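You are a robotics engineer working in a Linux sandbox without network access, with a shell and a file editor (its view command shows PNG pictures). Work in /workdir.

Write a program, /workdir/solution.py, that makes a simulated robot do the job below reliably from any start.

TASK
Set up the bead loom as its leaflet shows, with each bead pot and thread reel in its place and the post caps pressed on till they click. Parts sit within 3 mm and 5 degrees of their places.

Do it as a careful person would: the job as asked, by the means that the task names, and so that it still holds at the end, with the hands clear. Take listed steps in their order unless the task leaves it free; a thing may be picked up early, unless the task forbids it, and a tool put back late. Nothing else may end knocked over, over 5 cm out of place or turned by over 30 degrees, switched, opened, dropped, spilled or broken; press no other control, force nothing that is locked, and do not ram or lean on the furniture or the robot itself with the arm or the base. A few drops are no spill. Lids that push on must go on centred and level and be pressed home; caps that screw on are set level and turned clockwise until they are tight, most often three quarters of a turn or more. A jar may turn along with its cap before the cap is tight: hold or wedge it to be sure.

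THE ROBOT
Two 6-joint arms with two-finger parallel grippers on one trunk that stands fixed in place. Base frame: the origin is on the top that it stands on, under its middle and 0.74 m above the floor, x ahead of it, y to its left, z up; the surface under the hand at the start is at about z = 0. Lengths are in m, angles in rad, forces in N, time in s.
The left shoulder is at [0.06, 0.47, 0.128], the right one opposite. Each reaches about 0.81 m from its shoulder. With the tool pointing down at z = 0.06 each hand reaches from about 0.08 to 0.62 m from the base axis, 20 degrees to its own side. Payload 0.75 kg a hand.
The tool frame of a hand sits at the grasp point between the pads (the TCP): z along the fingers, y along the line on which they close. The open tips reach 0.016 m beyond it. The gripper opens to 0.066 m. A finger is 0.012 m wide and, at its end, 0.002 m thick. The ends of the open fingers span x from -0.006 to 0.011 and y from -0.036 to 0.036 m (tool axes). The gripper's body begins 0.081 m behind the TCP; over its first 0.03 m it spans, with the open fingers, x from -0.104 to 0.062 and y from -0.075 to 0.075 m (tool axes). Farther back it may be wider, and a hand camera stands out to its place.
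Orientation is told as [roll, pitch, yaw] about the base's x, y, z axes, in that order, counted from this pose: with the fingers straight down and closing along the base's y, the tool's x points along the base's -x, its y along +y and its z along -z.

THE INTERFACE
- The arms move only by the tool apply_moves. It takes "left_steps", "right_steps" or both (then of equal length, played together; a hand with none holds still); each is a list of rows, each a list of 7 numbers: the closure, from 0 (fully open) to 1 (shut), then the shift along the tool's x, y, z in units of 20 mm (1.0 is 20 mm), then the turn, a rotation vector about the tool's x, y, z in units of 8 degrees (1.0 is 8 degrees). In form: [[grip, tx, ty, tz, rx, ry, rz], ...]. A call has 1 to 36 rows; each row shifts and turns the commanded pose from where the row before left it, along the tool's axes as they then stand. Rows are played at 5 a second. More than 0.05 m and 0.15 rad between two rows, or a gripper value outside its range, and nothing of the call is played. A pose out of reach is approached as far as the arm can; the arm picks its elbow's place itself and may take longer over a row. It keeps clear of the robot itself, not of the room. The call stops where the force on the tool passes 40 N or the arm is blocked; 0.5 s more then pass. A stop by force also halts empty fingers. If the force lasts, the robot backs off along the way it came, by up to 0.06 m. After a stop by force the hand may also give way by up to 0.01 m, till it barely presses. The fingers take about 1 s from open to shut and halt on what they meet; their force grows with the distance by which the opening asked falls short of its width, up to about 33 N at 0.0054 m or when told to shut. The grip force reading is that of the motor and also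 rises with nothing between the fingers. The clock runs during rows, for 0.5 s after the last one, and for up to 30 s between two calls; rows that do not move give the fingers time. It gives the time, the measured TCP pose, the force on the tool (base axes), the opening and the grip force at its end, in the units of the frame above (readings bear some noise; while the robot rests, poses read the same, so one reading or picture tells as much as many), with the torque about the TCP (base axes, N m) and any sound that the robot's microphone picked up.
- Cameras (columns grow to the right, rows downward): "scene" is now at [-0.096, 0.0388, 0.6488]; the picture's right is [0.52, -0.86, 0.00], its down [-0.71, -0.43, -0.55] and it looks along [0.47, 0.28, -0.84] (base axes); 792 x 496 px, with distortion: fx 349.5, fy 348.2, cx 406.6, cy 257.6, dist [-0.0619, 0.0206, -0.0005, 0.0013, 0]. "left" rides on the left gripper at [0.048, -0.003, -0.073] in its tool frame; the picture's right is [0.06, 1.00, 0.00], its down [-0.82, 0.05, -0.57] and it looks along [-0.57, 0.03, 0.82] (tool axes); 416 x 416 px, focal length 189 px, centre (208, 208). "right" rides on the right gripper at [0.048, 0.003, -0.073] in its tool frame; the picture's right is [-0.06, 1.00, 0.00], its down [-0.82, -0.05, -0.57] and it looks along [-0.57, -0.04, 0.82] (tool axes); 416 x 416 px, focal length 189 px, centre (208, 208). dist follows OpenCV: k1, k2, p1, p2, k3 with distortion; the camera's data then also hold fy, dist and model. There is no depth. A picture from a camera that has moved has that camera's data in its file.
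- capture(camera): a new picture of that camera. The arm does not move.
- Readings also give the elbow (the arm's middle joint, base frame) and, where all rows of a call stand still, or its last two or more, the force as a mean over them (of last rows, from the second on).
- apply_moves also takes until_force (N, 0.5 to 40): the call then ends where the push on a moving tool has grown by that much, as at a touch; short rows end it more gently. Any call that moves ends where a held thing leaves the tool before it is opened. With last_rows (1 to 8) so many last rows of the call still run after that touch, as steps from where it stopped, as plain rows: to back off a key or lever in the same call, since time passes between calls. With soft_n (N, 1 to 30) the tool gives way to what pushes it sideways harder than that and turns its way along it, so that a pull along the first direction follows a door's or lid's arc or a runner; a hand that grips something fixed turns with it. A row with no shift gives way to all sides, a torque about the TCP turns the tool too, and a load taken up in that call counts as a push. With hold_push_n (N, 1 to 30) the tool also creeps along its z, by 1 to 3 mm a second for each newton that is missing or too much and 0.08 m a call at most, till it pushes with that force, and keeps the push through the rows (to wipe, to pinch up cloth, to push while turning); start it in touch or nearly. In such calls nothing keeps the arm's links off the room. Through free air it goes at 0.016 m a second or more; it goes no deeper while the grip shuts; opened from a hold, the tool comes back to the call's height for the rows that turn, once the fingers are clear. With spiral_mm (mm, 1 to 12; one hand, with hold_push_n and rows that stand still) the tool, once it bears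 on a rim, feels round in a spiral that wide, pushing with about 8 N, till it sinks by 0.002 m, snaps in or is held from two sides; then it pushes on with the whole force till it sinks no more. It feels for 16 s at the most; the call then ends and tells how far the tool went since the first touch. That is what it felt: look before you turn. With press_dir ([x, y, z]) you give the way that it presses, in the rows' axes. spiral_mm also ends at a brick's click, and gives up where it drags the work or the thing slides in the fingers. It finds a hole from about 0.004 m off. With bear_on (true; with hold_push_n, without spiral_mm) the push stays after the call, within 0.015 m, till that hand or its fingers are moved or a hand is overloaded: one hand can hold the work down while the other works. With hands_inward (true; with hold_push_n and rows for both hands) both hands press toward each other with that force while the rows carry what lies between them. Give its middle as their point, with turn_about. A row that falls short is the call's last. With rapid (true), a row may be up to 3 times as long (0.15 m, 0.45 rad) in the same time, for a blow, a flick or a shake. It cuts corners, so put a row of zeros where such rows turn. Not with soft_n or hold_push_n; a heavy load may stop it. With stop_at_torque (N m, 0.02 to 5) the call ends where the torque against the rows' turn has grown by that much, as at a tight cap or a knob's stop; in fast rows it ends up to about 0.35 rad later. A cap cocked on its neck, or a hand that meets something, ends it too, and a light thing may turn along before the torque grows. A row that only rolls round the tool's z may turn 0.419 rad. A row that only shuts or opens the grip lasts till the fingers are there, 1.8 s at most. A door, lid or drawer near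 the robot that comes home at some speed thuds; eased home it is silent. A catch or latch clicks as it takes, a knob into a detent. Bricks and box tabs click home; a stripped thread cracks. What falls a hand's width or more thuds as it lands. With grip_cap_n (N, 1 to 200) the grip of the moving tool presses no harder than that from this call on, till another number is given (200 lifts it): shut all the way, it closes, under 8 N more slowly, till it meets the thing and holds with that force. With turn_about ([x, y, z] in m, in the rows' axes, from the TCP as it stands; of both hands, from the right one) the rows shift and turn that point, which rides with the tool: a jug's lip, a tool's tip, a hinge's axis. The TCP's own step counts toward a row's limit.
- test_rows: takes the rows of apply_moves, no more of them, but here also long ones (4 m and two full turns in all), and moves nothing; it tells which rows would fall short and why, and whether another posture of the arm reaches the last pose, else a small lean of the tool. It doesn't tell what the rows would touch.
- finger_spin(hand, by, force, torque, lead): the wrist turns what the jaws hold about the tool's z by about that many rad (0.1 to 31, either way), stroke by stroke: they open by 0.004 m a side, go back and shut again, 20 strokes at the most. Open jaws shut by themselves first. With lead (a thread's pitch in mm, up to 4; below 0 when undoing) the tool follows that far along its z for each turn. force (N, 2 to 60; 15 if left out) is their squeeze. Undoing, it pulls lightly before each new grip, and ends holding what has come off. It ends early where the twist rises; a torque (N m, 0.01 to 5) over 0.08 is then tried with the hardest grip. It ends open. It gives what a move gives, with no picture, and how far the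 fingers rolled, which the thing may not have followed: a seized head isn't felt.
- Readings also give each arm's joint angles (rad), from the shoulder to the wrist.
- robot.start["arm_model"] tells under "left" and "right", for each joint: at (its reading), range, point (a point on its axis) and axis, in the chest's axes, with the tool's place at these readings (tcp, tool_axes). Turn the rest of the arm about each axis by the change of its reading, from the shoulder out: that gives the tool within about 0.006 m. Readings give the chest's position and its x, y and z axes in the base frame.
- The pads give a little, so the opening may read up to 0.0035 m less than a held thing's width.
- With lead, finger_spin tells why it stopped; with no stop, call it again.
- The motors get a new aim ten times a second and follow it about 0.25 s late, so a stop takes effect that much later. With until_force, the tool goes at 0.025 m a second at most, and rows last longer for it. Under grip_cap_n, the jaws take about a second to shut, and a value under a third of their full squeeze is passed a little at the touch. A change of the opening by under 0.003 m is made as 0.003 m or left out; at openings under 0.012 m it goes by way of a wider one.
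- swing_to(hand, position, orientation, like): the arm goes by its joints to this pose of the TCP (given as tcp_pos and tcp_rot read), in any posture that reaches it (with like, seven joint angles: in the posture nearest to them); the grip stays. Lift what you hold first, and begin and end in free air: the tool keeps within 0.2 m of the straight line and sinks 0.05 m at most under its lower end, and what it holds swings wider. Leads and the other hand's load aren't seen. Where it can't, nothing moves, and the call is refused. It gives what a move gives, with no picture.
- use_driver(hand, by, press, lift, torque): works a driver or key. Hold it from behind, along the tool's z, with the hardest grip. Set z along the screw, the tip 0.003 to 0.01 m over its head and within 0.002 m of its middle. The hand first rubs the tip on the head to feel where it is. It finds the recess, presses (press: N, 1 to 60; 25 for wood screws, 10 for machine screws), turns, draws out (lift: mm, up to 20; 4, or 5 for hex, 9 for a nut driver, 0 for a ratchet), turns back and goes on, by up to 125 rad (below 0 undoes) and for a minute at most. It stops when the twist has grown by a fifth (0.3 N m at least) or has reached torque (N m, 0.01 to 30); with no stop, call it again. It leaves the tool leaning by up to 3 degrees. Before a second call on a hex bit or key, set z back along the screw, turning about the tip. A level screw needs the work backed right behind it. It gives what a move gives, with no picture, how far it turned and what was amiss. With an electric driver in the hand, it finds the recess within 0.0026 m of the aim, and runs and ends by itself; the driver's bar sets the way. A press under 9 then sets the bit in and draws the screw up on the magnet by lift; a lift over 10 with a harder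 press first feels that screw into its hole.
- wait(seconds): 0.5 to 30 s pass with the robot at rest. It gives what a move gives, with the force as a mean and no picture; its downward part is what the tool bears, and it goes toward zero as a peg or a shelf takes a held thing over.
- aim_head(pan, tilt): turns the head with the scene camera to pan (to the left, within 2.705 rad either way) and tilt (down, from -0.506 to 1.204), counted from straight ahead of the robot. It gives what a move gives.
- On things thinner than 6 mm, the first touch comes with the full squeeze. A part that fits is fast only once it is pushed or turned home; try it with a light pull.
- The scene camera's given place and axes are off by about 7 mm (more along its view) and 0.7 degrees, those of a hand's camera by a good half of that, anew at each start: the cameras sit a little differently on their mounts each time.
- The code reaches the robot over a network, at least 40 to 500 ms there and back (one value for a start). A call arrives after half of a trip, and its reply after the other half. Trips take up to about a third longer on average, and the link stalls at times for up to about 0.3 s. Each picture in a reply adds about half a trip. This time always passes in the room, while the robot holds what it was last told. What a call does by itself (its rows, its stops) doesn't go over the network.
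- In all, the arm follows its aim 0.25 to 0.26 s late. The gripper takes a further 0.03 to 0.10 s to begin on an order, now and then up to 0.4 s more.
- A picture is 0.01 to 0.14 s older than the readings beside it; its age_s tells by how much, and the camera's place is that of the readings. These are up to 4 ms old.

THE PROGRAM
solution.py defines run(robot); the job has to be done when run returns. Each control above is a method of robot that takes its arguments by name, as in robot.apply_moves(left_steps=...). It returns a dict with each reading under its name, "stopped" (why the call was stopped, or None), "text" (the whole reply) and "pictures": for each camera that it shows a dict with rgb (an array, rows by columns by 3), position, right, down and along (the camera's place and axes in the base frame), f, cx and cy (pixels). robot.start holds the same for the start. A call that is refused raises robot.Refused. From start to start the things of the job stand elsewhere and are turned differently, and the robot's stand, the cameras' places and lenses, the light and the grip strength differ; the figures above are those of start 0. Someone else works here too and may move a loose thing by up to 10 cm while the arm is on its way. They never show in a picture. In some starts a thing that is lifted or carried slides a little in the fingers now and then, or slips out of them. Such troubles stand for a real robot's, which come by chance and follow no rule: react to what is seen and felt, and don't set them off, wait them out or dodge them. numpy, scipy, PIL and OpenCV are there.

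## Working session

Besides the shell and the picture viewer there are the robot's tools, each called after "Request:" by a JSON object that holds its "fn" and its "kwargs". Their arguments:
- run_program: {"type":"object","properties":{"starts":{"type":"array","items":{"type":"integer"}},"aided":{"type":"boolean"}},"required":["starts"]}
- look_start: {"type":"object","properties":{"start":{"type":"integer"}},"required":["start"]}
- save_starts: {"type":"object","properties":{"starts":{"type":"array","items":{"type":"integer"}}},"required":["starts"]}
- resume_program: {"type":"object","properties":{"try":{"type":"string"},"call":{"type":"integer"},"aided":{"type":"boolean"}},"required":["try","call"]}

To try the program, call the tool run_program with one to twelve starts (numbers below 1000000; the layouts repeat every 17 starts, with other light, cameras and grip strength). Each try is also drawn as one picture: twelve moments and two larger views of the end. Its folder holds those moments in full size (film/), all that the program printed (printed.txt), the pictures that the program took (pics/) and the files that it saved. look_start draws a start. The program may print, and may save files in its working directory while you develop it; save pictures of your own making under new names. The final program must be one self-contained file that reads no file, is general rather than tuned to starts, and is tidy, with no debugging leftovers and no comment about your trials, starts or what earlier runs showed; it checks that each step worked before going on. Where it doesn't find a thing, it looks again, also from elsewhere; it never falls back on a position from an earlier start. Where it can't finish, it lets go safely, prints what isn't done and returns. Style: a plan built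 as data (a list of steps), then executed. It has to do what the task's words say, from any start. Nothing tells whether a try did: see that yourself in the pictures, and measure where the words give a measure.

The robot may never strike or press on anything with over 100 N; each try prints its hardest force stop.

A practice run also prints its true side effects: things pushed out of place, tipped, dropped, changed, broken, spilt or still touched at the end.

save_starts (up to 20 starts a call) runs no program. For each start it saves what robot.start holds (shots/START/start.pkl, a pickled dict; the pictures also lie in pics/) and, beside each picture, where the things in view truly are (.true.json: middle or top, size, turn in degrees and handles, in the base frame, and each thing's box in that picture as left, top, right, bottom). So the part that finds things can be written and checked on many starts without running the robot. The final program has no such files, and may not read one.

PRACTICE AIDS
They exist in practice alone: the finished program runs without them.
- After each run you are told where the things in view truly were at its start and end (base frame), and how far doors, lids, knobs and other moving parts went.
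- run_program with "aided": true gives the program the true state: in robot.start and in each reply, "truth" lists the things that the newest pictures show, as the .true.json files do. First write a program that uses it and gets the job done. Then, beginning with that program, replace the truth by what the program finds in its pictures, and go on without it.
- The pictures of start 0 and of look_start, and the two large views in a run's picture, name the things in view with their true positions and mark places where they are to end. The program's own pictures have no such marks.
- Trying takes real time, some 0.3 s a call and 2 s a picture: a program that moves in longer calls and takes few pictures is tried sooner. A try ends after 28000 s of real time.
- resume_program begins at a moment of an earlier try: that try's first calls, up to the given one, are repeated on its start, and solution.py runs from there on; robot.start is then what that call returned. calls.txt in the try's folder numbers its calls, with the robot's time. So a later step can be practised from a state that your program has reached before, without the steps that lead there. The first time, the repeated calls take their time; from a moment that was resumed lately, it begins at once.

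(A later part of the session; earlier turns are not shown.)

```bash
cd /workdir; grep -v "creep\|^ *[0-9]* c[0-9]*     " runs/027_start79/log.txt | awk '/== comb at 102/{f=1} f' | cut -c1-210 | head -60; grep -h "_survey" runs/027_start79/log.txt | head -4 | cut -c1-200; grep "SETBACK" runs/027_start*/log.txt | cut -c1-150
```

```text
 336 c170 == comb at 102, 0 mm   RELAY to [240.0 -175.0 30.0] left from [59.4 280.2 30.0] width 22 place [0.0 0.0 7.0] tilt 0>0 lean 36 roll 0.00 cost 1.8 2.0 2.7 cpu 20
 343 c173 045_spot merit 0.66 support 0.83 moved [2.0 -1.6 -1.3 | 0.0 -0.0 0.4] comb err [3.4 -1.3 -1.3] 0.0
 347 c176 046_spot merit 0.64 support 0.80 moved [-0.5 0.1 -0.2 | -0.0 -0.0 -0.0] comb err [2.9 -1.2 -1.4] 0.0
 358 c181 gripped width 21.2 off [-0.9 0.9 -0.9 | 0.2 0.0 -0.1]
 361 c182 !! apply_moves stopped in row 6 (left hand): the held thing left the tool; the commanded pose is now the measured one {}
 361 c182 SETBACK the left arm stopped: stopped in row 6 (left hand): the held thing left the tool; the commanded pose is now the measured one
 370 c188 047_survey missing ['comb'] leaflets 2 merits cap:0.86 cap:0.84 post:0.83 post:0.81 cpu 23
 375 c190 048_survey missing ['comb'] leaflets 2 merits cap:0.86 cap:0.84 post:0.83 post:0.81 cpu 24
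 379 c192 049_survey missing ['comb'] leaflets 2 merits cap:0.86 cap:0.84 post:0.83 post:0.81 cpu 25
 390 c196 050_survey missing ['comb'] leaflets 2 merits cap:0.86 cap:0.84 post:0.83 post:0.81 cpu 27
 390 c196 051_fallen merit 0.81 support 0.93 evidence 151 tilt 0 at [59.5 276.7 28.6] comb err [2.5 -1.3 -1.4] 0.4
 407 c199 052_survey missing ['comb'] leaflets 2 merits cap:0.86 cap:0.84 post:0.83 post:0.81 cpu 32
 418 c201 053_survey missing ['comb'] leaflets 2 merits cap:0.86 cap:0.84 post:0.83 post:0.81 cpu 39
 430 c203 054_survey missing ['comb'] leaflets 2 merits cap:0.86 cap:0.84 post:0.83 post:0.81 cpu 44
 444 c205 055_survey missing ['comb'] leaflets 2 merits cap:0.86 cap:0.84 post:0.83 post:0.81 cpu 50
 454 c207 056_survey missing ['comb'] leaflets 2 merits cap:0.86 cap:0.84 post:0.83 post:0.81 cpu 55
 467 c209 057_survey missing ['comb'] leaflets 2 merits cap:0.86 cap:0.84 post:0.83 post:0.81 cpu 61
 467 c209 058_fallen merit 0.62 support 0.72 evidence 76 tilt 90 at [45.7 263.4 10.6] comb err [-11.3 -14.6 -19.4] -73.1
 477 c211 059_survey missing ['comb'] leaflets 2 merits cap:0.86 cap:0.84 post:0.83 post:0.81 cpu 67
 477 c211 SETBACK no comb is in sight
 490 c215 060_survey missing ['comb'] leaflets 2 merits cap:0.84 post:0.83 post:0.82 post:0.80 cpu 72
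 495 c217 061_survey missing ['comb'] leaflets 2 merits cap:0.84 post:0.83 post:0.82 post:0.80 cpu 73
 499 c219 062_survey missing ['comb'] leaflets 2 merits cap:0.84 post:0.83 post:0.82 post:0.80 cpu 74
 506 c223 063_survey missing ['comb'] leaflets 2 merits cap:0.84 post:0.83 post:0.82 post:0.80 cpu 76
 506 c223 064_fallen merit 0.67 support 0.82 evidence 199 tilt 0 at [60.3 277.0 28.9] comb err [3.3 -1.0 -1.1] 0.2
 517 c225 065_survey missing ['comb'] leaflets 2 merits cap:0.84 post:0.83 post:0.82 post:0.80 cpu 83
 528 c227 066_survey missing ['comb'] leaflets 2 merits cap:0.84 post:0.83 post:0.82 post:0.80 cpu 89
 537 c229 067_survey missing ['comb'] leaflets 2 merits cap:0.84 post:0.83 post:0.82 post:0.80 cpu 95
 537 c229 068_fallen merit 0.66 support 0.85 evidence 210 tilt 0 at [60.3 276.9 29.2] comb err [3.3 -1.1 -0.8] 0.2
 548 c231 069_survey missing ['comb'] leaflets 2 merits cap:0.84 post:0.83 post:0.82 post:0.80 cpu 101
 557 c233 070_survey missing ['comb'] leaflets 2 merits cap:0.84 post:0.83 post:0.82 post:0.80 cpu 107
 566 c235 071_survey missing ['comb'] leaflets 2 merits cap:0.84 post:0.83 post:0.82 post:0.80 cpu 112
 579 c238 072_survey missing ['comb'] leaflets 2 merits cap:0.84 post:0.83 post:0.82 post:0.80 cpu 118
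 579 c238 SETBACK no comb is in sight
 591 c242 073_survey missing ['comb'] leaflets 2 merits post:0.84 cap:0.83 post:0.83 post:0.79 cpu 125
 596 c244 074_survey missing ['comb'] leaflets 2 merits post:0.84 cap:0.83 post:0.83 post:0.79 cpu 127
 600 c246 075_survey missing ['comb'] leaflets 2 merits post:0.84 cap:0.83 post:0.83 post:0.79 cpu 128
 607 c250 076_survey missing ['comb'] leaflets 2 merits post:0.84 cap:0.83 post:0.83 post:0.79 cpu 129
 607 c250 077_fallen merit 0.67 support 0.88 evidence 148 tilt 0 at [59.8 276.9 29.6] comb err [2.8 -1.1 -0.4] -0.1
 619 c252 078_survey missing ['comb'] leaflets 2 merits post:0.84 cap:0.83 post:0.83 post:0.79 cpu 136
 630 c254 079_survey missing ['comb'] leaflets 2 merits post:0.84 cap:0.83 post:0.83 post:0.79 cpu 143
 641 c256 080_survey missing ['comb'] leaflets 2 merits post:0.84 cap:0.83 post:0.83 post:0.79 cpu 149
 650 c258 081_survey missing ['comb'] leaflets 2 merits post:0.84 cap:0.83 post:0.83 post:0.79 cpu 155
 650 c258 082_fallen merit 0.76 support 0.93 evidence 144 tilt 0 at [59.7 277.1 29.9] comb err [2.7 -0.9 -0.1] 0.1
 661 c260 083_survey missing ['comb'] leaflets 2 merits post:0.84 cap:0.83 post:0.83 post:0.79 cpu 160
 671 c262 084_survey missing ['comb'] leaflets 2 merits post:0.84 cap:0.83 post:0.83 post:0.79 cpu 167
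 671 c262 085_fallen merit 0.58 support 0.95 evidence 24 tilt 90 at [45.3 264.1 10.8] comb err [-11.7 -13.9 -19.2] 0.6
 687 c265 086_survey missing ['comb'] leaflets 2 merits post:0.84 cap:0.83 post:0.83 post:0.79 cpu 174
 687 c265 087_fallen merit 0.46 support 0.56 evidence 8 tilt 179 at [67.2 234.2 29.4] comb err [10.2 -43.8 -0.6] -5.1
 687 c265 SETBACK no comb is in sight
 703 c269 088_survey missing ['comb'] leaflets 2 merits post:0.86 cap:0.84 post:0.80 post:0.74 cpu 182
 708 c271 089_survey missing ['comb'] leaflets 2 merits post:0.86 cap:0.84 post:0.80 post:0.74 cpu 183
 712 c273 090_survey missing ['comb'] leaflets 2 merits post:0.86 cap:0.84 post:0.80 post:0.74 cpu 184
 720 c277 091_survey missing ['comb'] leaflets 2 merits post:0.86 cap:0.84 post:0.80 post:0.74 cpu 186
 720 c277 092_fallen merit 0.54 support 0.66 evidence 96 tilt 8 at [66.1 267.9 44.8] comb err [9.1 -10.1 14.8] -0.7
 731 c279 093_survey missing ['comb'] leaflets 2 merits post:0.86 cap:0.84 post:0.80 post:0.74 cpu 193
 745 c281 094_survey missing ['comb'] leaflets 2 merits post:0.86 cap:0.84 post:0.80 post:0.74 cpu 200
 756 c283 095_survey missing ['comb'] leaflets 2 merits post:0.86 cap:0.84 post:0.80 post:0.74 cpu 206
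 766 c285 096_survey missing ['comb'] leaflets 2 merits post:0.86 cap:0.84 post:0.80 post:0.74 cpu 211
 778 c287 097_survey missing ['comb'] leaflets 2 merits post:0.86 cap:0.84 post:0.80 post:0.74 cpu 218
   7 c6 001_survey missing [] leaflets 2 merits comb:0.69 reel:0.63 pot:0.63 reel:0.60 cpu 5
  56 c22 008_survey missing [] leaflets 2 merits reel:0.64 post:0.64 reel:0.62 pot:0.61 cpu 9
 370 c188 047_survey missing ['comb'] leaflets 2 merits cap:0.86 cap:0.84 post:0.83 post:0.81 cpu 23
 375 c190 048_survey missing ['comb'] leaflets 2 merits cap:0.86 cap:0.84 post:0.83 post:0.81 cpu 24
runs/027_start77/log.txt: 453 c248 SETBACK the post is not where it was
runs/027_start78/log.txt: 684 c382 SETBACK the fingers have not closed on the cap as they should
runs/027_start79/log.txt: 361 c182 SETBACK the left arm stopped: stopped in row 6 (left hand): the held thing left the tool; the commanded pose is now
runs/027_start79/log.txt: 477 c211 SETBACK no comb is in sight
runs/027_start79/log.txt: 579 c238 SETBACK no comb is in sight
runs/027_start79/log.txt: 687 c265 SETBACK no comb is in sight
runs/027_start79/log.txt: 803 c292 SETBACK no comb is in sight
runs/027_start79/log.txt: 914 c319 SETBACK no comb is in sight
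runs/027_start79/log.txt:1702 c669 SETBACK no comb is in sight
runs/027_start79/log.txt:1812 c697 SETBACK no comb is in sight
runs/027_start79/log.txt:1914 c724 SETBACK no comb is in sight
runs/027_start79/log.txt:2028 c752 SETBACK no comb is in sight
runs/027_start79/log.txt:2137 c780 SETBACK no comb is in sight
runs/027_start79/log.txt:2249 c808 SETBACK no comb is in sight
runs/027_start81/log.txt:  61 c24 SETBACK the red pot is not where it was
runs/027_start84/log.txt: 549 c345 SETBACK the loom is not where it was
```

```bash
cd /workdir; wc -l src/*.py; cat src/i_job.py
```

```text
   141 src/a_geometry.py
   127 src/b_shapes.py
   306 src/c_vision.py
   207 src/d_finder.py
   292 src/e_arm.py
   319 src/f_room.py
   278 src/g_bench.py
   240 src/h_moves.py
   542 src/i_job.py
  2452 total


# ---------------------------------------------------------------- the job

# The leaflet's steps, in its order.
CORNERS = [(a * 145, b * 46) for a in BOTH for b in BOTH]
PLAN = [
    Step("red pot", (-56, -26, 14), 6),
    Step("white pot", (0, -26, 14), 6),
    Step("blue pot", (56, -26, 14), 6),
    Step("black reel", (-35, 36, 19), 26.7, drop=17),
    Step("yellow reel", (35, 36, 19), 26.7, drop=17),
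    *[Step("comb", (side * 102, 0, 30), 11.7) for side in BOTH],
    *[Step("post", (x, y, 32), 12.2) for x, y in CORNERS],
    *[Step("roller", (side * 145, 0, 41.7), 25.7) for side in BOTH],
    *[Step("cap", (x, y, 64), 8, clicks=True) for x, y in CORNERS],
]
MOST_ACTIONS, MOST_SETBACKS = 30, 6       # for one step
LOOKS_A_HUNT = 8


class Fitting:
    """Brings a held part into its place. Heights count from where it is home."""
    TILT = np.radians(20)

    def __init__(self, bench, hold, step):
        self.bench, self.arm, self.load, self.step = bench, hold.arm, bench.load, step
        self.like, self.depth = inverse(bench.goal(step)) @ hold.part, step.depth * MM

    def tool(self, height, way=UP, out=0.0, tilt=0.0):
        """The tool's pose with the part shifted by `out` along the way, and tilted to hang lower on that side."""
        foot = upright(0, 0, -self.step.kind.half[2])
        aside = frame(None, out * way + height * UP) @ foot @ frame(turn(tilt * np.cross(UP, way))) @ inverse(foot)
        return self.bench.goal(self.step) @ aside @ self.like @ self.load.tool()

    @property
    def height(self):
        return self.load.body(self.arm.pose).at[2] - self.bench.goal(self.step)[2, 3]

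    def error(self): return mm(difference(self.load.body(self.arm.pose).pose, self.bench.goal(self.step) @ self.like)) + " " + truth_near(self.bench.goal(self.step))  #D

    def lower(self, look):
        """Lowers the part straight in, and feels for the way where it stalls."""
        arm, tool, depth = self.arm, self.tool, self.depth
        arm.follow((tool(depth + 0.035), 0.015))
        arm.creep(tool(depth + 0.019), tool(depth + 0.009))
        look()
        arm.creep(tool(depth + 0.005), tool(depth + 0.0015))
        log("at entry", self.error())  #D
        self.bench.calibration.loosen("loom", [0.0007, 0.0007, 0.004])
        for height in (depth - 0.006, -0.002):
            arm.follow((nudged(tool(height), arm.bias), 0.0025), may_stop=True)
            log("entered", self.error(), arm.force)  #D
            if self.height > max(height, 0) + 0.003 or not arm.aim_known:
                arm.press(8, -UP, spiral_mm=3)
                log("spiral", self.error(), arm.force, [v for k, v in arm.reply.items() if "went" in k])  #D
                self.bench.calibration.loosen("loom", [0.002, 0.002, 0.01])
                if 0.002 < self.height < depth - 0.003:
                    arm.touch(-(self.height + 0.008) * UP, 6)
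                break

    def corners(self):
        """The ways to the corners that the part can be hooked on by; those in line with the arm first."""
        arm, obstacles, costs = self.arm, self.bench.obstacles(), {}
        for corner in itertools.product(BOTH, BOTH, [0]):
            way = unit(np.array(corner))
            tools = [self.tool(self.depth + height, way, out, self.TILT)
                     for height, out in ((0.037, 0.02), (0.007, 0.02), (0.002, 0))]
            if min(map(arm.margin, tools)) > 0:
                across = about_z(arm.chain.angles(tools[2])[0])[:, 1] @ self.bench.goal(self.step)[:3, :3] @ way
                costs[corner] = 2 * abs(across) + max(obstacles.crowding(tool, self.load.width) for tool in tools)
        return [unit(np.array(corner)) for corner in sorted(costs, key=costs.get) if costs[corner] < TOUCH_COST]

    def hook_on(self, way, look):
        """For a lid with sharp edges: tilts it, draws its low corner up to the post, and rolls it level round that."""
        arm, tilt, draw = self.arm, self.TILT, -0.005

        def ramp(out, above=0.0):
            return self.tool(self.depth + 0.002 + 0.25 * max(out, 0) + above, way, out, tilt)
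        arm.follow((ramp(0.02, 0.03), 0.015), (ramp(0.02, 0.02), 0.005))
        arm.creep(ramp(0.02, 0.008))
        look()
        arm.creep(*map(ramp, (0.02, 0.014, 0.009, 0.005)))
        log("at corner", way.round(1), self.error())  #D
        self.bench.calibration.loosen("loom", [0.001, 0.001, 0.006])
        legs = [(ramp(draw), 0.002)]
        legs += [(self.tool(self.depth + 0.002 - 0.007 * share, way, draw, tilt * (1 - share)), 0.01)
                 for share in np.arange(1, 9) / 8]
        legs += [(self.tool(0, way, draw / 2), 0.002), (self.tool(-0.002), 0.002)]
        arm.follow(*((nudged(pose, arm.bias), pace) for pose, pace in legs), may_stop=True)
        log("hooked", self.error(), arm.force)  #D
        if 0.002 < self.height < self.depth - 0.001:
            arm.press(8, -UP)
            log("pushed", self.error(), arm.force)  #D


class Job:
    def __init__(self, robot, plan):
        self.plan, self.bench = plan, Bench(robot, plan)
        self.planner, self.troubles = Planner(self.bench), (Setback, robot.Refused, ValueError, cv2.error)
        self.active, self.ready, self.amiss = None, False, None
        self.clicked, self.put_off, self.setbacks = [], [], {}
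        self.random = np.random.default_rng(0)

    # ------------------------------------------------------------ getting about

    def travel(self, arm, goal):
        if self.active not in (None, arm):
            self.park(self.active)
        self.active = arm
        if not self.bench.load:
            arm.set_opening(WIDEST)
        arm.anchor()
        arm.follow(*((pose, 0.045) for pose in clear_path(arm, goal, self.bench.obstacles(), self.bench.load)))

    def park(self, arm):
        berth = frame(TOOL_DOWN, (0.27, arm.chain.shoulder[1], 0.27))
        if arm.chain.angles(arm.reading)[2] < 0.3:      # rows can't bend an elbow that is stretched out
            arm.swing(berth)
        self.travel(arm, berth)
        self.active = arm if self.bench.load else None

    def withdraw(self):
        """Takes the working hand up and out of the way from wherever it has got to."""
        bench, arm = self.bench, self.active
        if arm:
            if bench.load:
                arm.grip(0)
                if arm.width < bench.load.width / 2:
                    bench.upset[bench.load.kind], bench.load = arm.pose[:3, 3], None
            if not bench.load and arm.closure == 1:
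                arm.grip(arm.width + 0.012)
            pose = arm.pose
            clear = shifted(pose, lift_of(bench.load.body(pose))) if bench.load else backed(pose)
            arm.follow((clear, 0.015), may_stop=True)
            self.park(arm)

    # ------------------------------------------------------------ looking

    def survey(self):
        self.withdraw()
        self.bench.survey()

    def look_at_loom(self, arm):
        """Brings the loom's pose and the load's up to date. Gives the view, if the loom is in it."""
        bench, (view, tool) = self.bench, arm.look()
        seen = bench.learn_loom(view, lambda: tool() @ arm.mount, [bench.load.body(tool())] if bench.load else [])
        if bench.load:
            bench.fit_load(view, tool())
        log_view("loom", view, ([bench.load.body(tool())] if bench.load else []) + bench.assembly(), [], "seen %s %s" % (seen, bench.last_support))  #D
        return view if seen else None

    def check_loom(self, arm):
        if not self.look_at_loom(arm):
            raise Setback("the loom is not where it was")

    def views_of(self, spot, heights, most):
        """Pairs of an arm and a pose that looks at the spot, those of the nearer arm first."""
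        obstacles = self.bench.obstacles()
        arms = sorted(self.bench.arms, key=lambda arm: length(arm.chain.shoulder - spot) - 0.15 * (arm is self.active))
        return [(arm, pose) for arm in arms for pose in viewpoints(arm, [spot], heights, obstacles, most)][:most]

    def calibrate(self, arm):
        spots = carry(self.bench.calibration.loom_pose(), [(x, 0, 0) for x in (-0.11, 0, 0.11)])
        poses, good = viewpoints(arm, spots, (0.15, 0.2), self.bench.obstacles(), 5), 0
        for pose in poses:
            if good < 3:
                self.travel(arm, pose)
                good += self.look_at_loom(arm) is not None
        if poses and not good:
            raise Setback(f"the {arm.side} hand does not see the loom")

    def lookouts(self):
        """Pairs of an arm and a pose, each of which shows the most of where a lost part may still be."""
        bench, obstacles, options = self.bench, self.bench.obstacles(), []
        spots = np.mgrid[0.05:0.5:0.1, -0.3:0.55:0.1, 0:1].reshape(3, -1).T + self.random.uniform(0, 0.1, 3) * [1, 1, 0]
        for arm in bench.arms:
            view = arm.look()[0]
            for pose in (pose for spot in spots for pose in viewpoints(arm, [spot], [0.18], obstacles, 2)):
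                view.pose = pose @ arm.mount
                near = np.linalg.norm(CELLS - view.pose[:3, 3], axis=1) < 0.36
                options.append((arm, pose, bench.in_sight(view) & near))
        leads = sum(np.exp(-np.linalg.norm((CELLS - place)[:, :2], axis=1) / 0.07) for place in bench.upset.values())
        chances = bench.chances * (0.05 + leads)
        while options:
            arm, pose, shown = max(options, key=lambda view: chances @ view[2] * (1 + 0.3 * (view[0] is self.active)))
            chances[shown] *= 0.2
            yield arm, pose

    def examine(self, lead):
        """Looks from close by at what may be a fallen part, and notes how it lies."""
        bench = self.bench
        for arm, pose in self.views_of(lead.at, [0.13, 0.15], 1):
            self.travel(arm, pose)
            part = bench.fallen(bench.finder_for(arm), lead.kind, lead)
            if part:
                bench.loose.append(part)
                reach = length(part.kind.half) + 0.02
                bench.clutter = [block for block in bench.clutter if length((block.pose[:3, 3] - part.at)[:2]) > reach]
                return
        bench.doubted.append(lead)

    def hunt(self):
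        """Looks through the hands' cameras for the parts that the head has not found."""
        bench = self.bench
        for arm, pose in itertools.islice(self.lookouts(), LOOKS_A_HUNT) if bench.missing() else ():
            self.travel(arm, pose)
            finder = bench.finder_for(arm)
            bench.gather(finder)
            log_survey(bench, finder.view, bench.missing())  #D
            for lead in filter(None, [bench.fallen(finder, kind) for kind in bench.upset if kind in bench.missing()]):
                self.examine(lead)
            if not bench.missing():
                break
        middle = bench.calibration.loom_pose()[:3, 3]
        bench.upset = {kind: bench.upset.get(kind, middle) for kind in bench.missing() if self.ready}

    def prepare(self):
        """Finds everything, and learns where the hands truly are from how they see the loom."""
        for arm in self.bench.arms:
            self.park(arm)
        self.survey()
        for arm in self.bench.arms:
            self.calibrate(arm)
        self.survey()
        self.hunt()
        self.ready = True

    def unconfirmed(self, steps):
        """Those of the steps whose parts are not seen in their places from any of several viewpoints."""
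        bench, seen = self.bench, False
        for arm, pose in self.views_of(np.mean([bench.goal(step)[:3, 3] for step in steps], 0), [0.16], 3):
            self.travel(arm, pose)
            view = self.look_at_loom(arm)
            if view:
                steps, seen = [step for step in steps if not bench.shows_in_place(view, step)], True
            if not steps:
                break
        if not seen:
            raise Setback("the loom is not where it was")
        return steps

    def looks_right(self, step):
        view = self.look_at_loom(self.active)
        return bool(view) and self.bench.shows_in_place(view, step) or not self.unconfirmed([step])

    # ------------------------------------------------------------ taking hold and letting go

    def hover(self, hold, obstacles):
        """Comes down to just above what is to be held, with the fingers as wide as there is room for."""
        arm, level = hold.arm, hold.tool[2, 3] + hold.grip.depth + 0.02
        if arm.target[2, 3] > level + 0.015:
            arm.set_opening(obstacles.widest_opening(hold.tool, hold.grip.span(hold.roll)))
            arm.follow((backed(hold.tool, level + 0.025), 0.025))
            arm.follow((backed(hold.tool, level), 0.008))

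    def close_on(self, hold, obstacles):
        """Lowers the fingers round the thing and shuts them. Gives the grip that they have got."""
        arm, grip, tool = hold.arm, hold.grip, hold.tool
        self.hover(hold, obstacles)
        heights = [grip.depth + 0.007, *(height for height in (0.016, 0.006, 0) if height < grip.depth)]
        arm.creep(*(backed(tool, tool[2, 3] + height) for height in heights))
        slip = carry(inverse(arm.pose), hold.part[:3, 3]) - carry(inverse(tool), hold.part[:3, 3])
        arm.grip(0)
        log("gripped width %.1f off %s" % (arm.width / MM, mm(difference(arm.pose, tool))))  #D
        twins = [other for other in Grip.all_for(grip.kind, hold.part)
                 if other.lean == grip.lean and (other.place == grip.place).all()]
        grip = min([grip, *twins], key=lambda grip: abs(grip.width - 0.0005 - arm.width))
        if not -0.0038 < arm.width - grip.width < 0.003:
            raise Setback(f"the fingers have not closed on the {grip.kind.name} as they should")
        return Load(**vars(grip), pose=shifted(inverse(grip.tool()), slip * [1, 0, 1]))

    def check_load(self, arm):
        if arm.width < self.bench.load.width / 2:
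            raise Setback(f"the {self.bench.load.kind.name} has slipped out of the fingers")

    def let_go(self, arm):
        arm.grip(self.bench.obstacles().widest_opening(arm.pose, arm.width))
        self.bench.load, pose = None, arm.pose
        arm.follow((backed(pose, pose[2, 3] + 0.05), 0.015), (backed(pose), 0.03), may_stop=True)

    def draw_out(self, arm, height):
        """Lifts the load off the loom. If it is wedged, so that the loom comes up too, both are put down again."""
        start, self.bench.load.jolted = arm.pose, True
        arm.follow((shifted(start, height * UP), 0.01))
        free = self.look_at_loom(arm) is not None
        if not free:
            arm.follow((start, 0.004), may_stop=True)
            arm.press(5, -UP, rows=10)
        return free

    # ------------------------------------------------------------ actions

    def pick(self, part, hold):
        """Takes the part up, unless it turns out to lie so differently that the move has to be planned anew."""
        bench, arm = self.bench, hold.arm
        self.travel(arm, backed(hold.tool))
        for shift in () if part.guessed else (0.014, 0.005):
            bench.spot(arm, part, shift)
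            planned, obstacles = hold, bench.obstacles(part)
            poses = [pose for pose in like_poses(part.kind, part.pose)
                     if length(difference(pose, planned.part)[3:]) < 0.35]
            hold = best_hold(arm, planned.grip, poses, obstacles, [planned.roll])
            if hold.cost > planned.cost + 3 or length(hold.part[:3, 3] - planned.part[:3, 3]) > 0.025:
                return arm.follow((backed(arm.target), 0.03))
            self.hover(hold, obstacles)
        try:
            bench.load = self.close_on(hold, bench.obstacles(part))
        except Setback:
            if part.guessed:
                bench.doubt(part)
            raise
        bench.load.askew = part.askew
        bench.loose.remove(part)
        arm.follow((shifted(hold.tool, lift_of(part)), 0.02))
        self.check_load(arm)

    def stand_on_table(self, move):
        bench, hold, arm, load = self.bench, move.put, move.put.arm, self.bench.load
        self.travel(arm, shifted(hold.tool, lift_of(Body(load.kind, hold.part))))
        self.check_load(arm)
        view, tool = arm.look()
        bench.fit_load(view, tool())
        log_view("held", view, [load.body(tool())], [], "")  #D
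        low = shifted(hold.tool, max(-headroom(hold.tool, load.width) - 0.002, 0) * UP)
        if arm.margin(low) < -0.02:
            return
        arm.follow((shifted(low, 0.035 * UP), 0.015))
        arm.creep(shifted(low, 0.02 * UP), shifted(low, 0.01 * UP))
        arm.follow((nudged(shifted(low, 0.001 * UP), arm.bias), 0.003))
        arm.touch(-0.008 * UP, 5)
        log("stood", mm(difference(arm.pose, low)))  #D
        bench.loose.append(Body(load.kind, shifted(move.stop, (load.body(arm.pose).at - move.stop[:3, 3]) * [1, 1, 0])))
        self.let_go(arm)

    def listen(self, arm, step):
        """Counts a click that the arm has set off since it last listened as the step's."""
        if step.clicks and any("snap" in sound or "click" in sound for sound in arm.sounds):
            self.clicked.append(step)
        arm.sounds.clear()
        return step in self.clicked

    def insert(self, hold, step):
        bench, arm, fitting = self.bench, hold.arm, Fitting(self.bench, hold, step)

        def look():
            self.check_load(arm)
            self.check_loom(arm)
        self.travel(arm, fitting.tool(lift_of(Body(step.kind, hold.part))[2]))
        for attempt in range(4):
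            look()
            if arm.margin(fitting.tool(0)) < -0.02:
                return
            arm.anchor()
            arm.sounds.clear()
            ways = fitting.corners() if step.clicks else []
            if ways:
                fitting.hook_on(ways[attempt % len(ways)], look)
            else:
                fitting.lower(look)
            is_in = self.listen(arm, step) or fitting.height < step.drop * MM
            if is_in or not self.draw_out(arm, fitting.depth + 0.04 - fitting.height):
                break
        else:
            raise Setback(f"the {step.part} does not go in")
        self.let_go(arm)
        bench.done.append(step)
        log("let go", truth_near(bench.goal(step)))  #D
        if not self.listen(arm, step) and not step.clicks and not self.looks_right(step):
            bench.reopen(step)

    def press_home(self, step, hold):
        """Presses on the part's top with the shut fingertips till it clicks."""
        bench, arm = self.bench, hold.arm
        like = inverse(bench.goal(step)) @ hold.tool

        def tool(height):
            return shifted(bench.goal(step) @ like, height * UP)
        self.travel(arm, tool(0.055))
        self.check_loom(arm)
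        arm.set_opening(0)
        arm.follow((tool(0.04), 0.008))
        arm.creep(tool(0.024), tool(0.014))
        arm.sounds.clear()
        for newtons in (16, 23, 30):
            arm.press(newtons, -UP, rows=8)
            log("pressed", newtons, mm(difference(arm.pose, tool(0))), arm.force, arm.sounds, truth_near(bench.goal(step)))  #D
            if self.listen(arm, step):
                break
        stands_proud = arm.pose[2, 3] > tool(0.0035)[2, 3]
        arm.follow((shifted(arm.pose, 0.02 * UP), 0.01))
        arm.set_opening(WIDEST)
        arm.follow((tool(0.06), 0.015))
        if not self.listen(arm, step):
            if stands_proud or not self.looks_right(step):
                bench.reopen(step)
            raise Setback(f"the {step.part} has not clicked")

    def drag_loom(self, drag):
        bench, hold, arm = self.bench, drag.pick, drag.pick.arm
        loom, corner = bench.calibration["loom"].copy(), inverse(bench.calibration.loom_pose()) @ hold.part
        self.travel(arm, backed(hold.tool))
        self.check_loom(arm)
        hold.part = bench.calibration.loom_pose() @ corner
        self.close_on(hold, bench.obstacles())
        arm.follow(*((drag.tool_after(loom, share), 0.004) for share in np.linspace(0.2, 1, 5)))
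        bench.calibration["loom"][:] = drag.loom_after(loom, 1)
        bench.calibration.loosen("loom", [0.006, 0.006, 0.05])
        log("dragged", mm(difference(arm.pose, drag.tool_after(loom, 1))), arm.force)  #D
        self.let_go(arm)
        self.survey()

    # ------------------------------------------------------------ steps

    def is_done(self, step):
        return step in (self.clicked if step.clicks else self.bench.done)

    def choose(self, step):
        """The next action that the step needs, with the hold that it uses."""
        bench = self.bench
        if bench.load:
            move = self.planner.next_move(step, self.active)
            log_move(step, move, bench.load)  #D
            return move.put, lambda: self.stand_on_table(move) if move.onward else self.insert(move.put, step)
        if step in bench.done:
            hold = self.planner.poke(step)
            return hold, lambda: self.press_home(step, hold)
        if step.kind in bench.upset or not any(part.kind is step.kind for part in bench.loose):
            self.hunt()
        parts = [part for part in bench.loose if part.kind is step.kind]
        if not parts:
            raise Setback(f"no {step.part} is in sight")
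        move = self.planner.first_move(step, parts)
        log_move(step, move)  #D
        if isinstance(move, Drag):
            return move.pick, lambda: self.drag_loom(move)
        return move.pick if move.put.arm else move.put, lambda: self.pick(move.part, move.pick)

    def advance(self, step):
        checkpoint(self, step)  #D
        if self.bench.suspects and not self.bench.load:
            return self.inspect(self.bench.suspects)
        hold, action = self.choose(step)
        if not np.isfinite(hold.cost):
            raise Setback(f"no way was found to bring the {step.part} to its place")
        try:
            action()
        except Setback:
            self.planner.failed.append(hold)
            raise

    def persist(self, name, action, is_done):
        """Repeats the action till its aim is reached, with a fresh look round after each setback."""
        setbacks, stale = 0, False
        for _ in range(MOST_ACTIONS):
            if is_done() or setbacks == MOST_SETBACKS:
                break
            try:
                if stale:
                    self.survey()
                stale = False
                action()
            except self.troubles as setback:
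                self.setbacks[name] = setback
                log("SETBACK", setback); isinstance(setback, Setback) or log_crash()  #D
                setbacks, stale = setbacks + 1, True
        return is_done()

    def can_begin(self, step):
        """The parts at one end of the loom rest on each other, so each waits for the earlier ones there."""
        earlier = self.plan[:self.plan.index(step)]
        return all(self.is_done(other) for other in earlier if other.place[0] == step.place[0])

    def next_step(self):
        open_steps = (step for step in self.plan if not self.is_done(step) and step not in self.put_off)
        return next(filter(self.can_begin, open_steps), None)

    def inspect(self, steps):
        """Looks the steps' parts over; what is off its place and bears nothing else becomes a step to do again."""
        bench = self.bench
        bare = [step for step in steps
                if not any(cap.place[:2] == step.place[:2] and cap is not step for cap in self.clicked)]
        groups = [[step for step in bare if round(step.place[0] / 150) == third] for third in (-1, 0, 1)]
        self.amiss = [step for group in groups if group for step in self.unconfirmed(group)]
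        bench.suspects = []
        for step in self.amiss:
            bears = any(other.place[0] == step.place[0] and other.place[2] > step.place[2] for other in bench.done)
            if not bears and step not in self.clicked:
                bench.reopen(step)

    def empty_hands(self):
        self.withdraw()
        if self.bench.load:
            self.bench.load.askew = True
            self.advance(self.planner.step_for(self.bench.load.kind))
            self.withdraw()

    def stand_down(self):
        """Ends with both hands empty and clear."""
        self.persist("letting go", self.empty_hands, lambda: not self.active)

    def see_through(self, step):
        """Works at the step for as long as it is the next one; if that leads nowhere, it is put off."""
        if step and not self.persist(step, lambda: self.advance(step), lambda: self.next_step() is not step):
            self.put_off.append(step)
            self.stand_down()

    def work(self):
        """Works through the plan, and a second time through whatever is then still open."""
        for _ in range(2):
            self.put_off = []
            for _ in range(2 * len(self.plan)):
                self.see_through(self.next_step())
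            self.amiss = None
            self.persist("checking", lambda: self.inspect(self.bench.done), lambda: self.amiss is not None)
            if all(map(self.is_done, self.plan)):
                break

    def execute(self):
        """Does the job, and gives the steps that aren't done."""
        for arm in self.bench.arms:
            arm.learn_mount(arm.robot.start["pictures"][arm.side])
        if self.persist("looking round", self.prepare, lambda: self.ready):
            self.work()
        self.stand_down()
        return [step for step in self.plan if not self.is_done(step) or step in (self.amiss or ())]

    def reason(self, step):
        """Why a step isn't done."""
        return self.setbacks.get(step if self.ready else "looking round", "it is not in its place")


def run(robot):
    robot = Logged(robot)  #D
    job = Job(robot, PLAN)
    watch(job)  #D
    undone = job.execute()
    for step in undone:
        print(f"Not done: {step} ({job.reason(step)})")
    if not undone:
        print("The loom is set up.")
    log_end()  #D
```

```bash
cd /workdir; cat src/g_bench.py
```

```text
# ---------------------------------------------------------------- the table as a whole

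HEAD_VIEWS = [(0.25, 1.1), (-0.3, 1.15), (0.7, 1.1)]       # pan and tilt
LEAST_SUPPORT = 0.43        # the share of the loom's outline that a view has to bear out
CELLS = np.mgrid[0:0.6:0.02, -0.4:0.62:0.02, 0.025:0.03].reshape(3, -1).T       # places where a lost part may be


@dataclass(eq=False)
class Step:
    """Puts a part in its place; lengths are in mm."""
    part: str
    place: tuple            # its middle, from the middle of the board's top
    depth: float            # how far it goes in
    drop: float = 4         # from how far above its place it slides home by itself
    clicks: bool = False

    @property
    def kind(self):
        return KINDS[self.part]

    def __str__(self):
        return f"{self.part} at {self.place[0]}, {self.place[1]} mm"


def overlap(body, other, gap=0.0):
    """Whether two things' footprints come closer than the gap."""
    if length(body.at[:2] - other.at[:2]) > length(body.kind.half) + length(other.kind.half) + gap:
        return False
    corners = (np.vstack([carry(thing.pose, solid.corners) for solid in thing.solids]) for thing in (body, other))
    outlines = [cv2.convexHull(np.float32(points[:, :2] / MM))[:, 0] for points in corners]
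    sides = np.vstack([np.roll(outline, 1, 0) - outline for outline in outlines])
    mine, theirs = (outline @ unit(sides[:, ::-1] * [1, -1]).T for outline in outlines)
    return np.maximum(mine.min(0) - theirs.max(0), theirs.min(0) - mine.max(0)).max() * MM < gap


class Bench:
    """What is known of the loom, the parts on it, the loose parts and the other things on the table."""

    def __init__(self, robot, plan):
        self.robot, self.plan, self.calibration = robot, plan, Calibration()
        self.arms = [Arm(robot, side, self.calibration) for side in SIDES]
        self.done, self.loose, self.leaflets, self.clutter, self.doubted = [], [], [], [], []
        self.head, self.loom_found, self.load = None, False, None
        self.suspects = []                      # done steps whose parts the head has not seen in their places
        self.upset = {}                         # for each kind that may have fallen, about where
        self.chances = np.ones(len(CELLS))      # how well each cell may still hide a part

    def goal(self, step):
        return self.calibration.loom_pose() @ frame(None, (step.place + BOARD_TOP * UP) * MM)

    def assembly(self, ahead=()):
        """The loom with the parts that are on it, and those of the steps `ahead`."""
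        steps = dict.fromkeys([*self.done, *ahead])
        return [Body(LOOM, self.calibration.loom_pose())] + [Body(step.kind, self.goal(step)) for step in steps]

    def things(self, *without, ahead=()):
        loom = self.assembly(ahead) if self.loom_found else []
        return loom + self.leaflets + [part for part in self.loose if part not in without]

    def obstacles(self, *without, ahead=()):
        blocks = [block for thing in self.things(*without, ahead=ahead) for block in Block.around(thing)]
        return Obstacles(fixed_blocks(self.arms) + self.clutter + blocks)

    def is_free(self, body, without=None, gap=-0.004):
        return not any(overlap(body, thing, gap) for thing in self.things(without))

    def can_lie(self, body):
        """Whether the body would rest on the table or on something, without reaching into anything."""
        obstacles = Obstacles([block for thing in self.things() for block in Block.around(thing)])
        borne = body.at[2] - body.rise < 0.01 or obstacles.gaps(body.filling(1)).min() < 0.007
        return borne and obstacles.gaps(body.filling(0.6)).min() > -0.002

    def has_room_for_loom(self):
        """Whether the loom, where it is taken to be, is clear of everything but the loose parts."""
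        loom = self.assembly()[0]
        board = carry(loom.pose, np.mgrid[-1:1:21j, -1:1:9j, 0:1].reshape(3, -1).T * LOOM.half)
        leaflets = [block for leaflet in self.leaflets for block in Block.around(leaflet)]
        blocks = fixed_blocks(self.arms) + self.clutter + leaflets
        return Obstacles(blocks).gaps(board).min() > -0.005

    def learn_loom(self, view, camera, others=()):
        """Fits the loom and the parts on it to a view; `camera` tells the view's pose under the calibration."""
        calibration, before = self.calibration, self.calibration.belief
        fits = [(LEAST_SUPPORT, before)]
        for slack in (0, 0.003, 0.008):
            calibration.belief = before
            calibration.loosen("loom", [slack, slack, 5 * slack])
            support = calibration.learn(view, self.assembly(), [*self.loose, *others],
                                        lambda: (camera(), calibration.loom_pose()))
            fits.append((support - 8 * slack, calibration.belief))
            if support > 0.66:
                break
        self.last_support = [round(fit[0], 2) for fit in fits[1:]]  #D
        support, calibration.belief = max(fits, key=lambda fit: fit[0])
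        view.pose = camera()
        return support > LEAST_SUPPORT

    # ------------------------------------------------------------ from the head

    def head_view(self, aim):
        if aim != self.head:
            self.robot.aim_head(pan=aim[0], tilt=aim[1])
            self.head = aim
        view = View(self.robot.capture(camera="scene")["pictures"]["scene"])

        def camera():
            return view.told_pose @ nudged(np.eye(4), self.calibration["scene"])
        view.pose = camera()
        mask_robot(view, self.arms)
        self.loom_found = self.loom_found and self.learn_loom(view, camera)
        if not self.loom_found:
            loom = Finder(view).find_loom()
            if loom.support > 0.4:
                self.calibration.fade("loom", 0)
                self.calibration["loom"][:] = *loom.at[:2], yaw_of(loom.pose)
                self.loom_found = self.learn_loom(view, camera)
        return view

    def trust_in(self, sighting):
        doubts = sum(doubt.kind is sighting.kind and length(doubt.at - sighting.at) < 0.015 for doubt in self.doubted)
        return sighting.merit * 0.8 ** doubts

    def missing(self):
        """The kinds of the parts whose places are not known, one entry for each part."""
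        wanted = [step.kind for step in self.plan if step not in self.done]
        for part in self.loose + [self.load] * bool(self.load):
            wanted.remove(part.kind)
        return wanted

    def admit(self, part):
        if part.kind in self.missing() and (part.askew or self.is_free(part)):
            self.loose.append(part)

    def gather(self, finder, earlier=()):
        """Takes the likeliest sightings for the missing parts; one that may have fallen needs a closer look."""
        wanted = self.missing()
        sightings = [sighting for kind in dict.fromkeys(wanted)
                     for sighting in finder.find(kind, 2 * wanted.count(kind) + 3)]
        for sighting in sorted(sightings, key=self.trust_in, reverse=True):
            stood = any(part.kind is sighting.kind and not part.askew and length(part.at - sighting.at) < 0.02
                        for part in earlier)
            if self.trust_in(sighting) > 0.4 and (stood or sighting.kind not in self.upset):
                self.admit(sighting)

    def in_sight(self, view):
        """Which of the cells a view shows."""
        offsets = CELLS - view.pose[:3, 3]
        shown = view.shows(view.project(CELLS), 20) & (offsets @ view.pose[:3, 2] > 0.05)
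        reach = cast_rays(view, unit(offsets[shown]), self.things())[0]
        shown[shown] = reach > np.linalg.norm(offsets[shown], axis=1) - 0.01
        return shown

    def gaps_in_assembly(self, view):
        """The done steps whose parts a view should show and does not."""
        assembly = self.assembly()
        poses = [body.pose for body in assembly]
        fit = refine(view, assembly, self.loose, lambda values: (view.pose, poses), [0.0], [1.0], (2,))
        return list(itertools.compress(self.done, ((fit.support < 0.35) & (fit.seen > 15))[1:]))

    def survey(self):
        """Finds the loom, the leaflets and the loose parts afresh, turning the head while any are missing."""
        earlier, first = self.loose, None
        self.loose, self.chances = [part for part in earlier if part.askew], np.ones(len(CELLS))
        for aim in HEAD_VIEWS:
            view = self.head_view(aim)
            if self.loom_found:
                finder = Finder(view, self.assembly() + [part for part in self.loose if part.askew])
                if not first:
                    first, self.suspects = finder, self.gaps_in_assembly(view)
                if not self.done and finder is first:
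                    self.arms[0].wall = self.arms[1].wall = find_wall(finder) or self.arms[0].wall
                    log("wall %.3f" % self.arms[0].wall)  #D
                for leaflet in [] if self.leaflets else finder.find_leaflets():
                    self.leaflets += [leaflet] * self.is_free(leaflet)
                self.gather(finder, earlier)
                columns = view.project(CELLS[:, None] - np.outer([0.005, 0.012, 0.02], UP))
                bare = finder.likeness("table", columns).min(1) > 0.5
                self.chances[bare & self.in_sight(view)] *= 0.3
                log_survey(self, view, self.missing())  #D
                if not self.missing():
                    break
        for part in earlier:
            if part not in self.doubted + self.loose:
                self.admit(part)
        if not self.loom_found:
            raise Setback("the loom is not in sight")
        self.clutter = unknown_blocks(first, self.things(), self.arms[0].wall)

    # ------------------------------------------------------------ from a hand

    def finder_for(self, arm, *without):
        """Looks from the hand, and brings the loom's pose up to date if enough of it is in the view."""
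        (view, tool), loom = arm.look(), self.assembly()[0]
        in_view = Outline(view, [loom], self.things()[1:]).strength.sum() > 120
        if in_view and not self.learn_loom(view, lambda: tool() @ arm.mount):
            log_view("loom", view, self.assembly(), self.loose, "not seen while spotting")  #D
            if length(loom.at - view.pose[:3, 3]) < 0.36:
                raise Setback("the loom is not where it was")
        return Finder(view, [thing for thing in self.things(*without) if thing.kind is not LEAFLET])

    def doubt(self, part):
        """Notes that a loose part is not where it was taken to be."""
        self.doubted.append(part)
        if part.askew:
            self.loose.remove(part)
            self.upset[part.kind] = part.at

    def spot(self, arm, part, shift):
        """Looks from the hand for a loose part that should be within about `shift` of where it was last seen."""
        kind, finder, stands = part.kind, self.finder_for(arm, part), abs(part.pose[2, 2]) > 0.9
        swing = 0 if kind.round and stands else min(1.5 * shift / length(kind.half), 0.8)
        angles = (0, np.pi / 2) if stands and kind.shape in ("post", "cap") else (0,)
        guesses = [spun(part.pose, angle) for angle in angles]
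        found = [finder.settle(finder.confirm(kind, pose, shift, swing)) for pose in guesses]
        if max(sighting.merit for sighting in found) < 0.5 and not part.askew:
            nearby = finder.find(kind, 4, near=part.at, within=0.13)
            found += [finder.settle(other) for other in nearby if self.is_free(other, part)]
        best = max(found, key=lambda sighting: (sighting.passable, overlap(sighting, part), sighting.merit))
        upended = finder.settle(Sighting(kind, best.pose @ frame(RESTS[3])))
        if kind.shape not in ("reel", "roller") and upended.evidence > 1.05 * best.evidence + 4:
            best = upended
        log_view("spot", finder.view, [best], finder.known, "merit %.2f support %.2f moved %s" % (best.merit, best.support, mm(difference(best.pose, part.pose))))  #D
        if not best.passable:
            self.doubt(part)
            raise Setback(f"the {kind.name} is not where it was")
        part.pose = best.pose

    def fallen(self, finder, kind, lead=None):
        """The likeliest sighting, any way up, of a part that may have fallen; None where there is none."""
        def is_new(sighting):
            rays = unit(sighting.filling(0.7) - finder.view.pose[:3, 3])
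            return (cast_rays(finder.view, rays, self.loose + self.leaflets)[3] >= 0).mean() < 0.35
        found = [sighting for sighting in finder.find_fallen(kind, lead)
                 if sighting.passable and self.trust_in(sighting) > 0.3 and self.can_lie(sighting) and is_new(sighting)]
        best = max(found, key=lambda sighting: sighting.evidence, default=None)
        if best: log_view("fallen", finder.view, [best], finder.known, "merit %.2f support %.2f evidence %.0f tilt %.0f at %s" % (best.merit, best.support, best.evidence, np.degrees(lean_of(best.pose)), mm(best.at)))  #D
        return best if best and best.evidence > (16 if lead else 7) else None

    def fit_load(self, view, tool):
        """Finds how the load sits in the fingers, which it may have slid in."""
        load, camera, pivot, others = self.load, view.pose, frame(None, GRIP_POINT), self.things()

        def fit_from(start, spread):
            def in_hand(values):
                return pivot @ nudged(np.eye(4), start + values) @ inverse(pivot) @ load.pose
            fit = locate(view, [load.body(tool)], others, lambda values: (camera, [tool @ in_hand(values)]),
                         spread, 0.15)
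            slide = length((start + fit.values) * [100, 0, 100, 0, 8, 0])
            return fit.support[0] - 0.06 * np.sqrt(slide), in_hand(fit.values)
        fits = [fit_from(np.zeros(6), [0.001, 0.0004, 0.0012, 0.006, 0.012, 0.006])]
        down, twists = unit(tool[2, :3] * [-1, 0, -1]), np.arange(-3, 4) * 0.12 if load.askew or load.jolted else [0]
        for drop, twist in itertools.product(np.arange(-4, 17, 5) * MM, twists) if fits[0][0] < 0.8 else ():
            fits.append(fit_from(np.r_[drop * down, 0, twist, 0], [0.002, 0.0004, 0.002, 0.01, 0.04, 0.01]))
        score, best = max(fits, key=lambda fit: fit[0])
        log("held first %.2f best %.2f change %s" % (fits[0][0], score, mm(difference(best, load.pose))))  #D
        if score > 0.3:
            load.pose = best

    def shows_in_place(self, view, step):
        """Whether a view shows the step's part in its place, rather than off it or not fully in."""
        camera, goal, others = view.pose, self.goal(step), self.things()
        part = others.pop(1 + self.done.index(step))

        def fit_from(start):
            fit = locate(view, [part], others, lambda values: (camera, [nudged(goal, start + values)]),
                         [0.002] * 3 + [0.04] * 3, 0.15)
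            return fit.support[0] * (fit.seen[0] > 30) - 0.12 * (start[2] > 0), start + fit.values
        heights = np.array([0, 0.5, 1]) * max(step.depth, 12) * MM
        support, off = max((fit_from(np.r_[0, 0, height, 0, 0, 0]) for height in heights), key=lambda fit: fit[0])
        log_view("check", view, [Body(step.kind, nudged(goal, off))], others, "%s support %.2f off %s" % (step, support, mm(off)))  #D
        return support > 0.5 and length(off[:3]) < 0.0025 and length(off[3:]) < np.radians(4)

    def reopen(self, step):
        """Counts the step's part as loose again, lying somehow on its place."""
        self.done.remove(step)
        self.loose.append(Body(step.kind, shifted(self.goal(step), 0.004 * UP), guessed=True))
```

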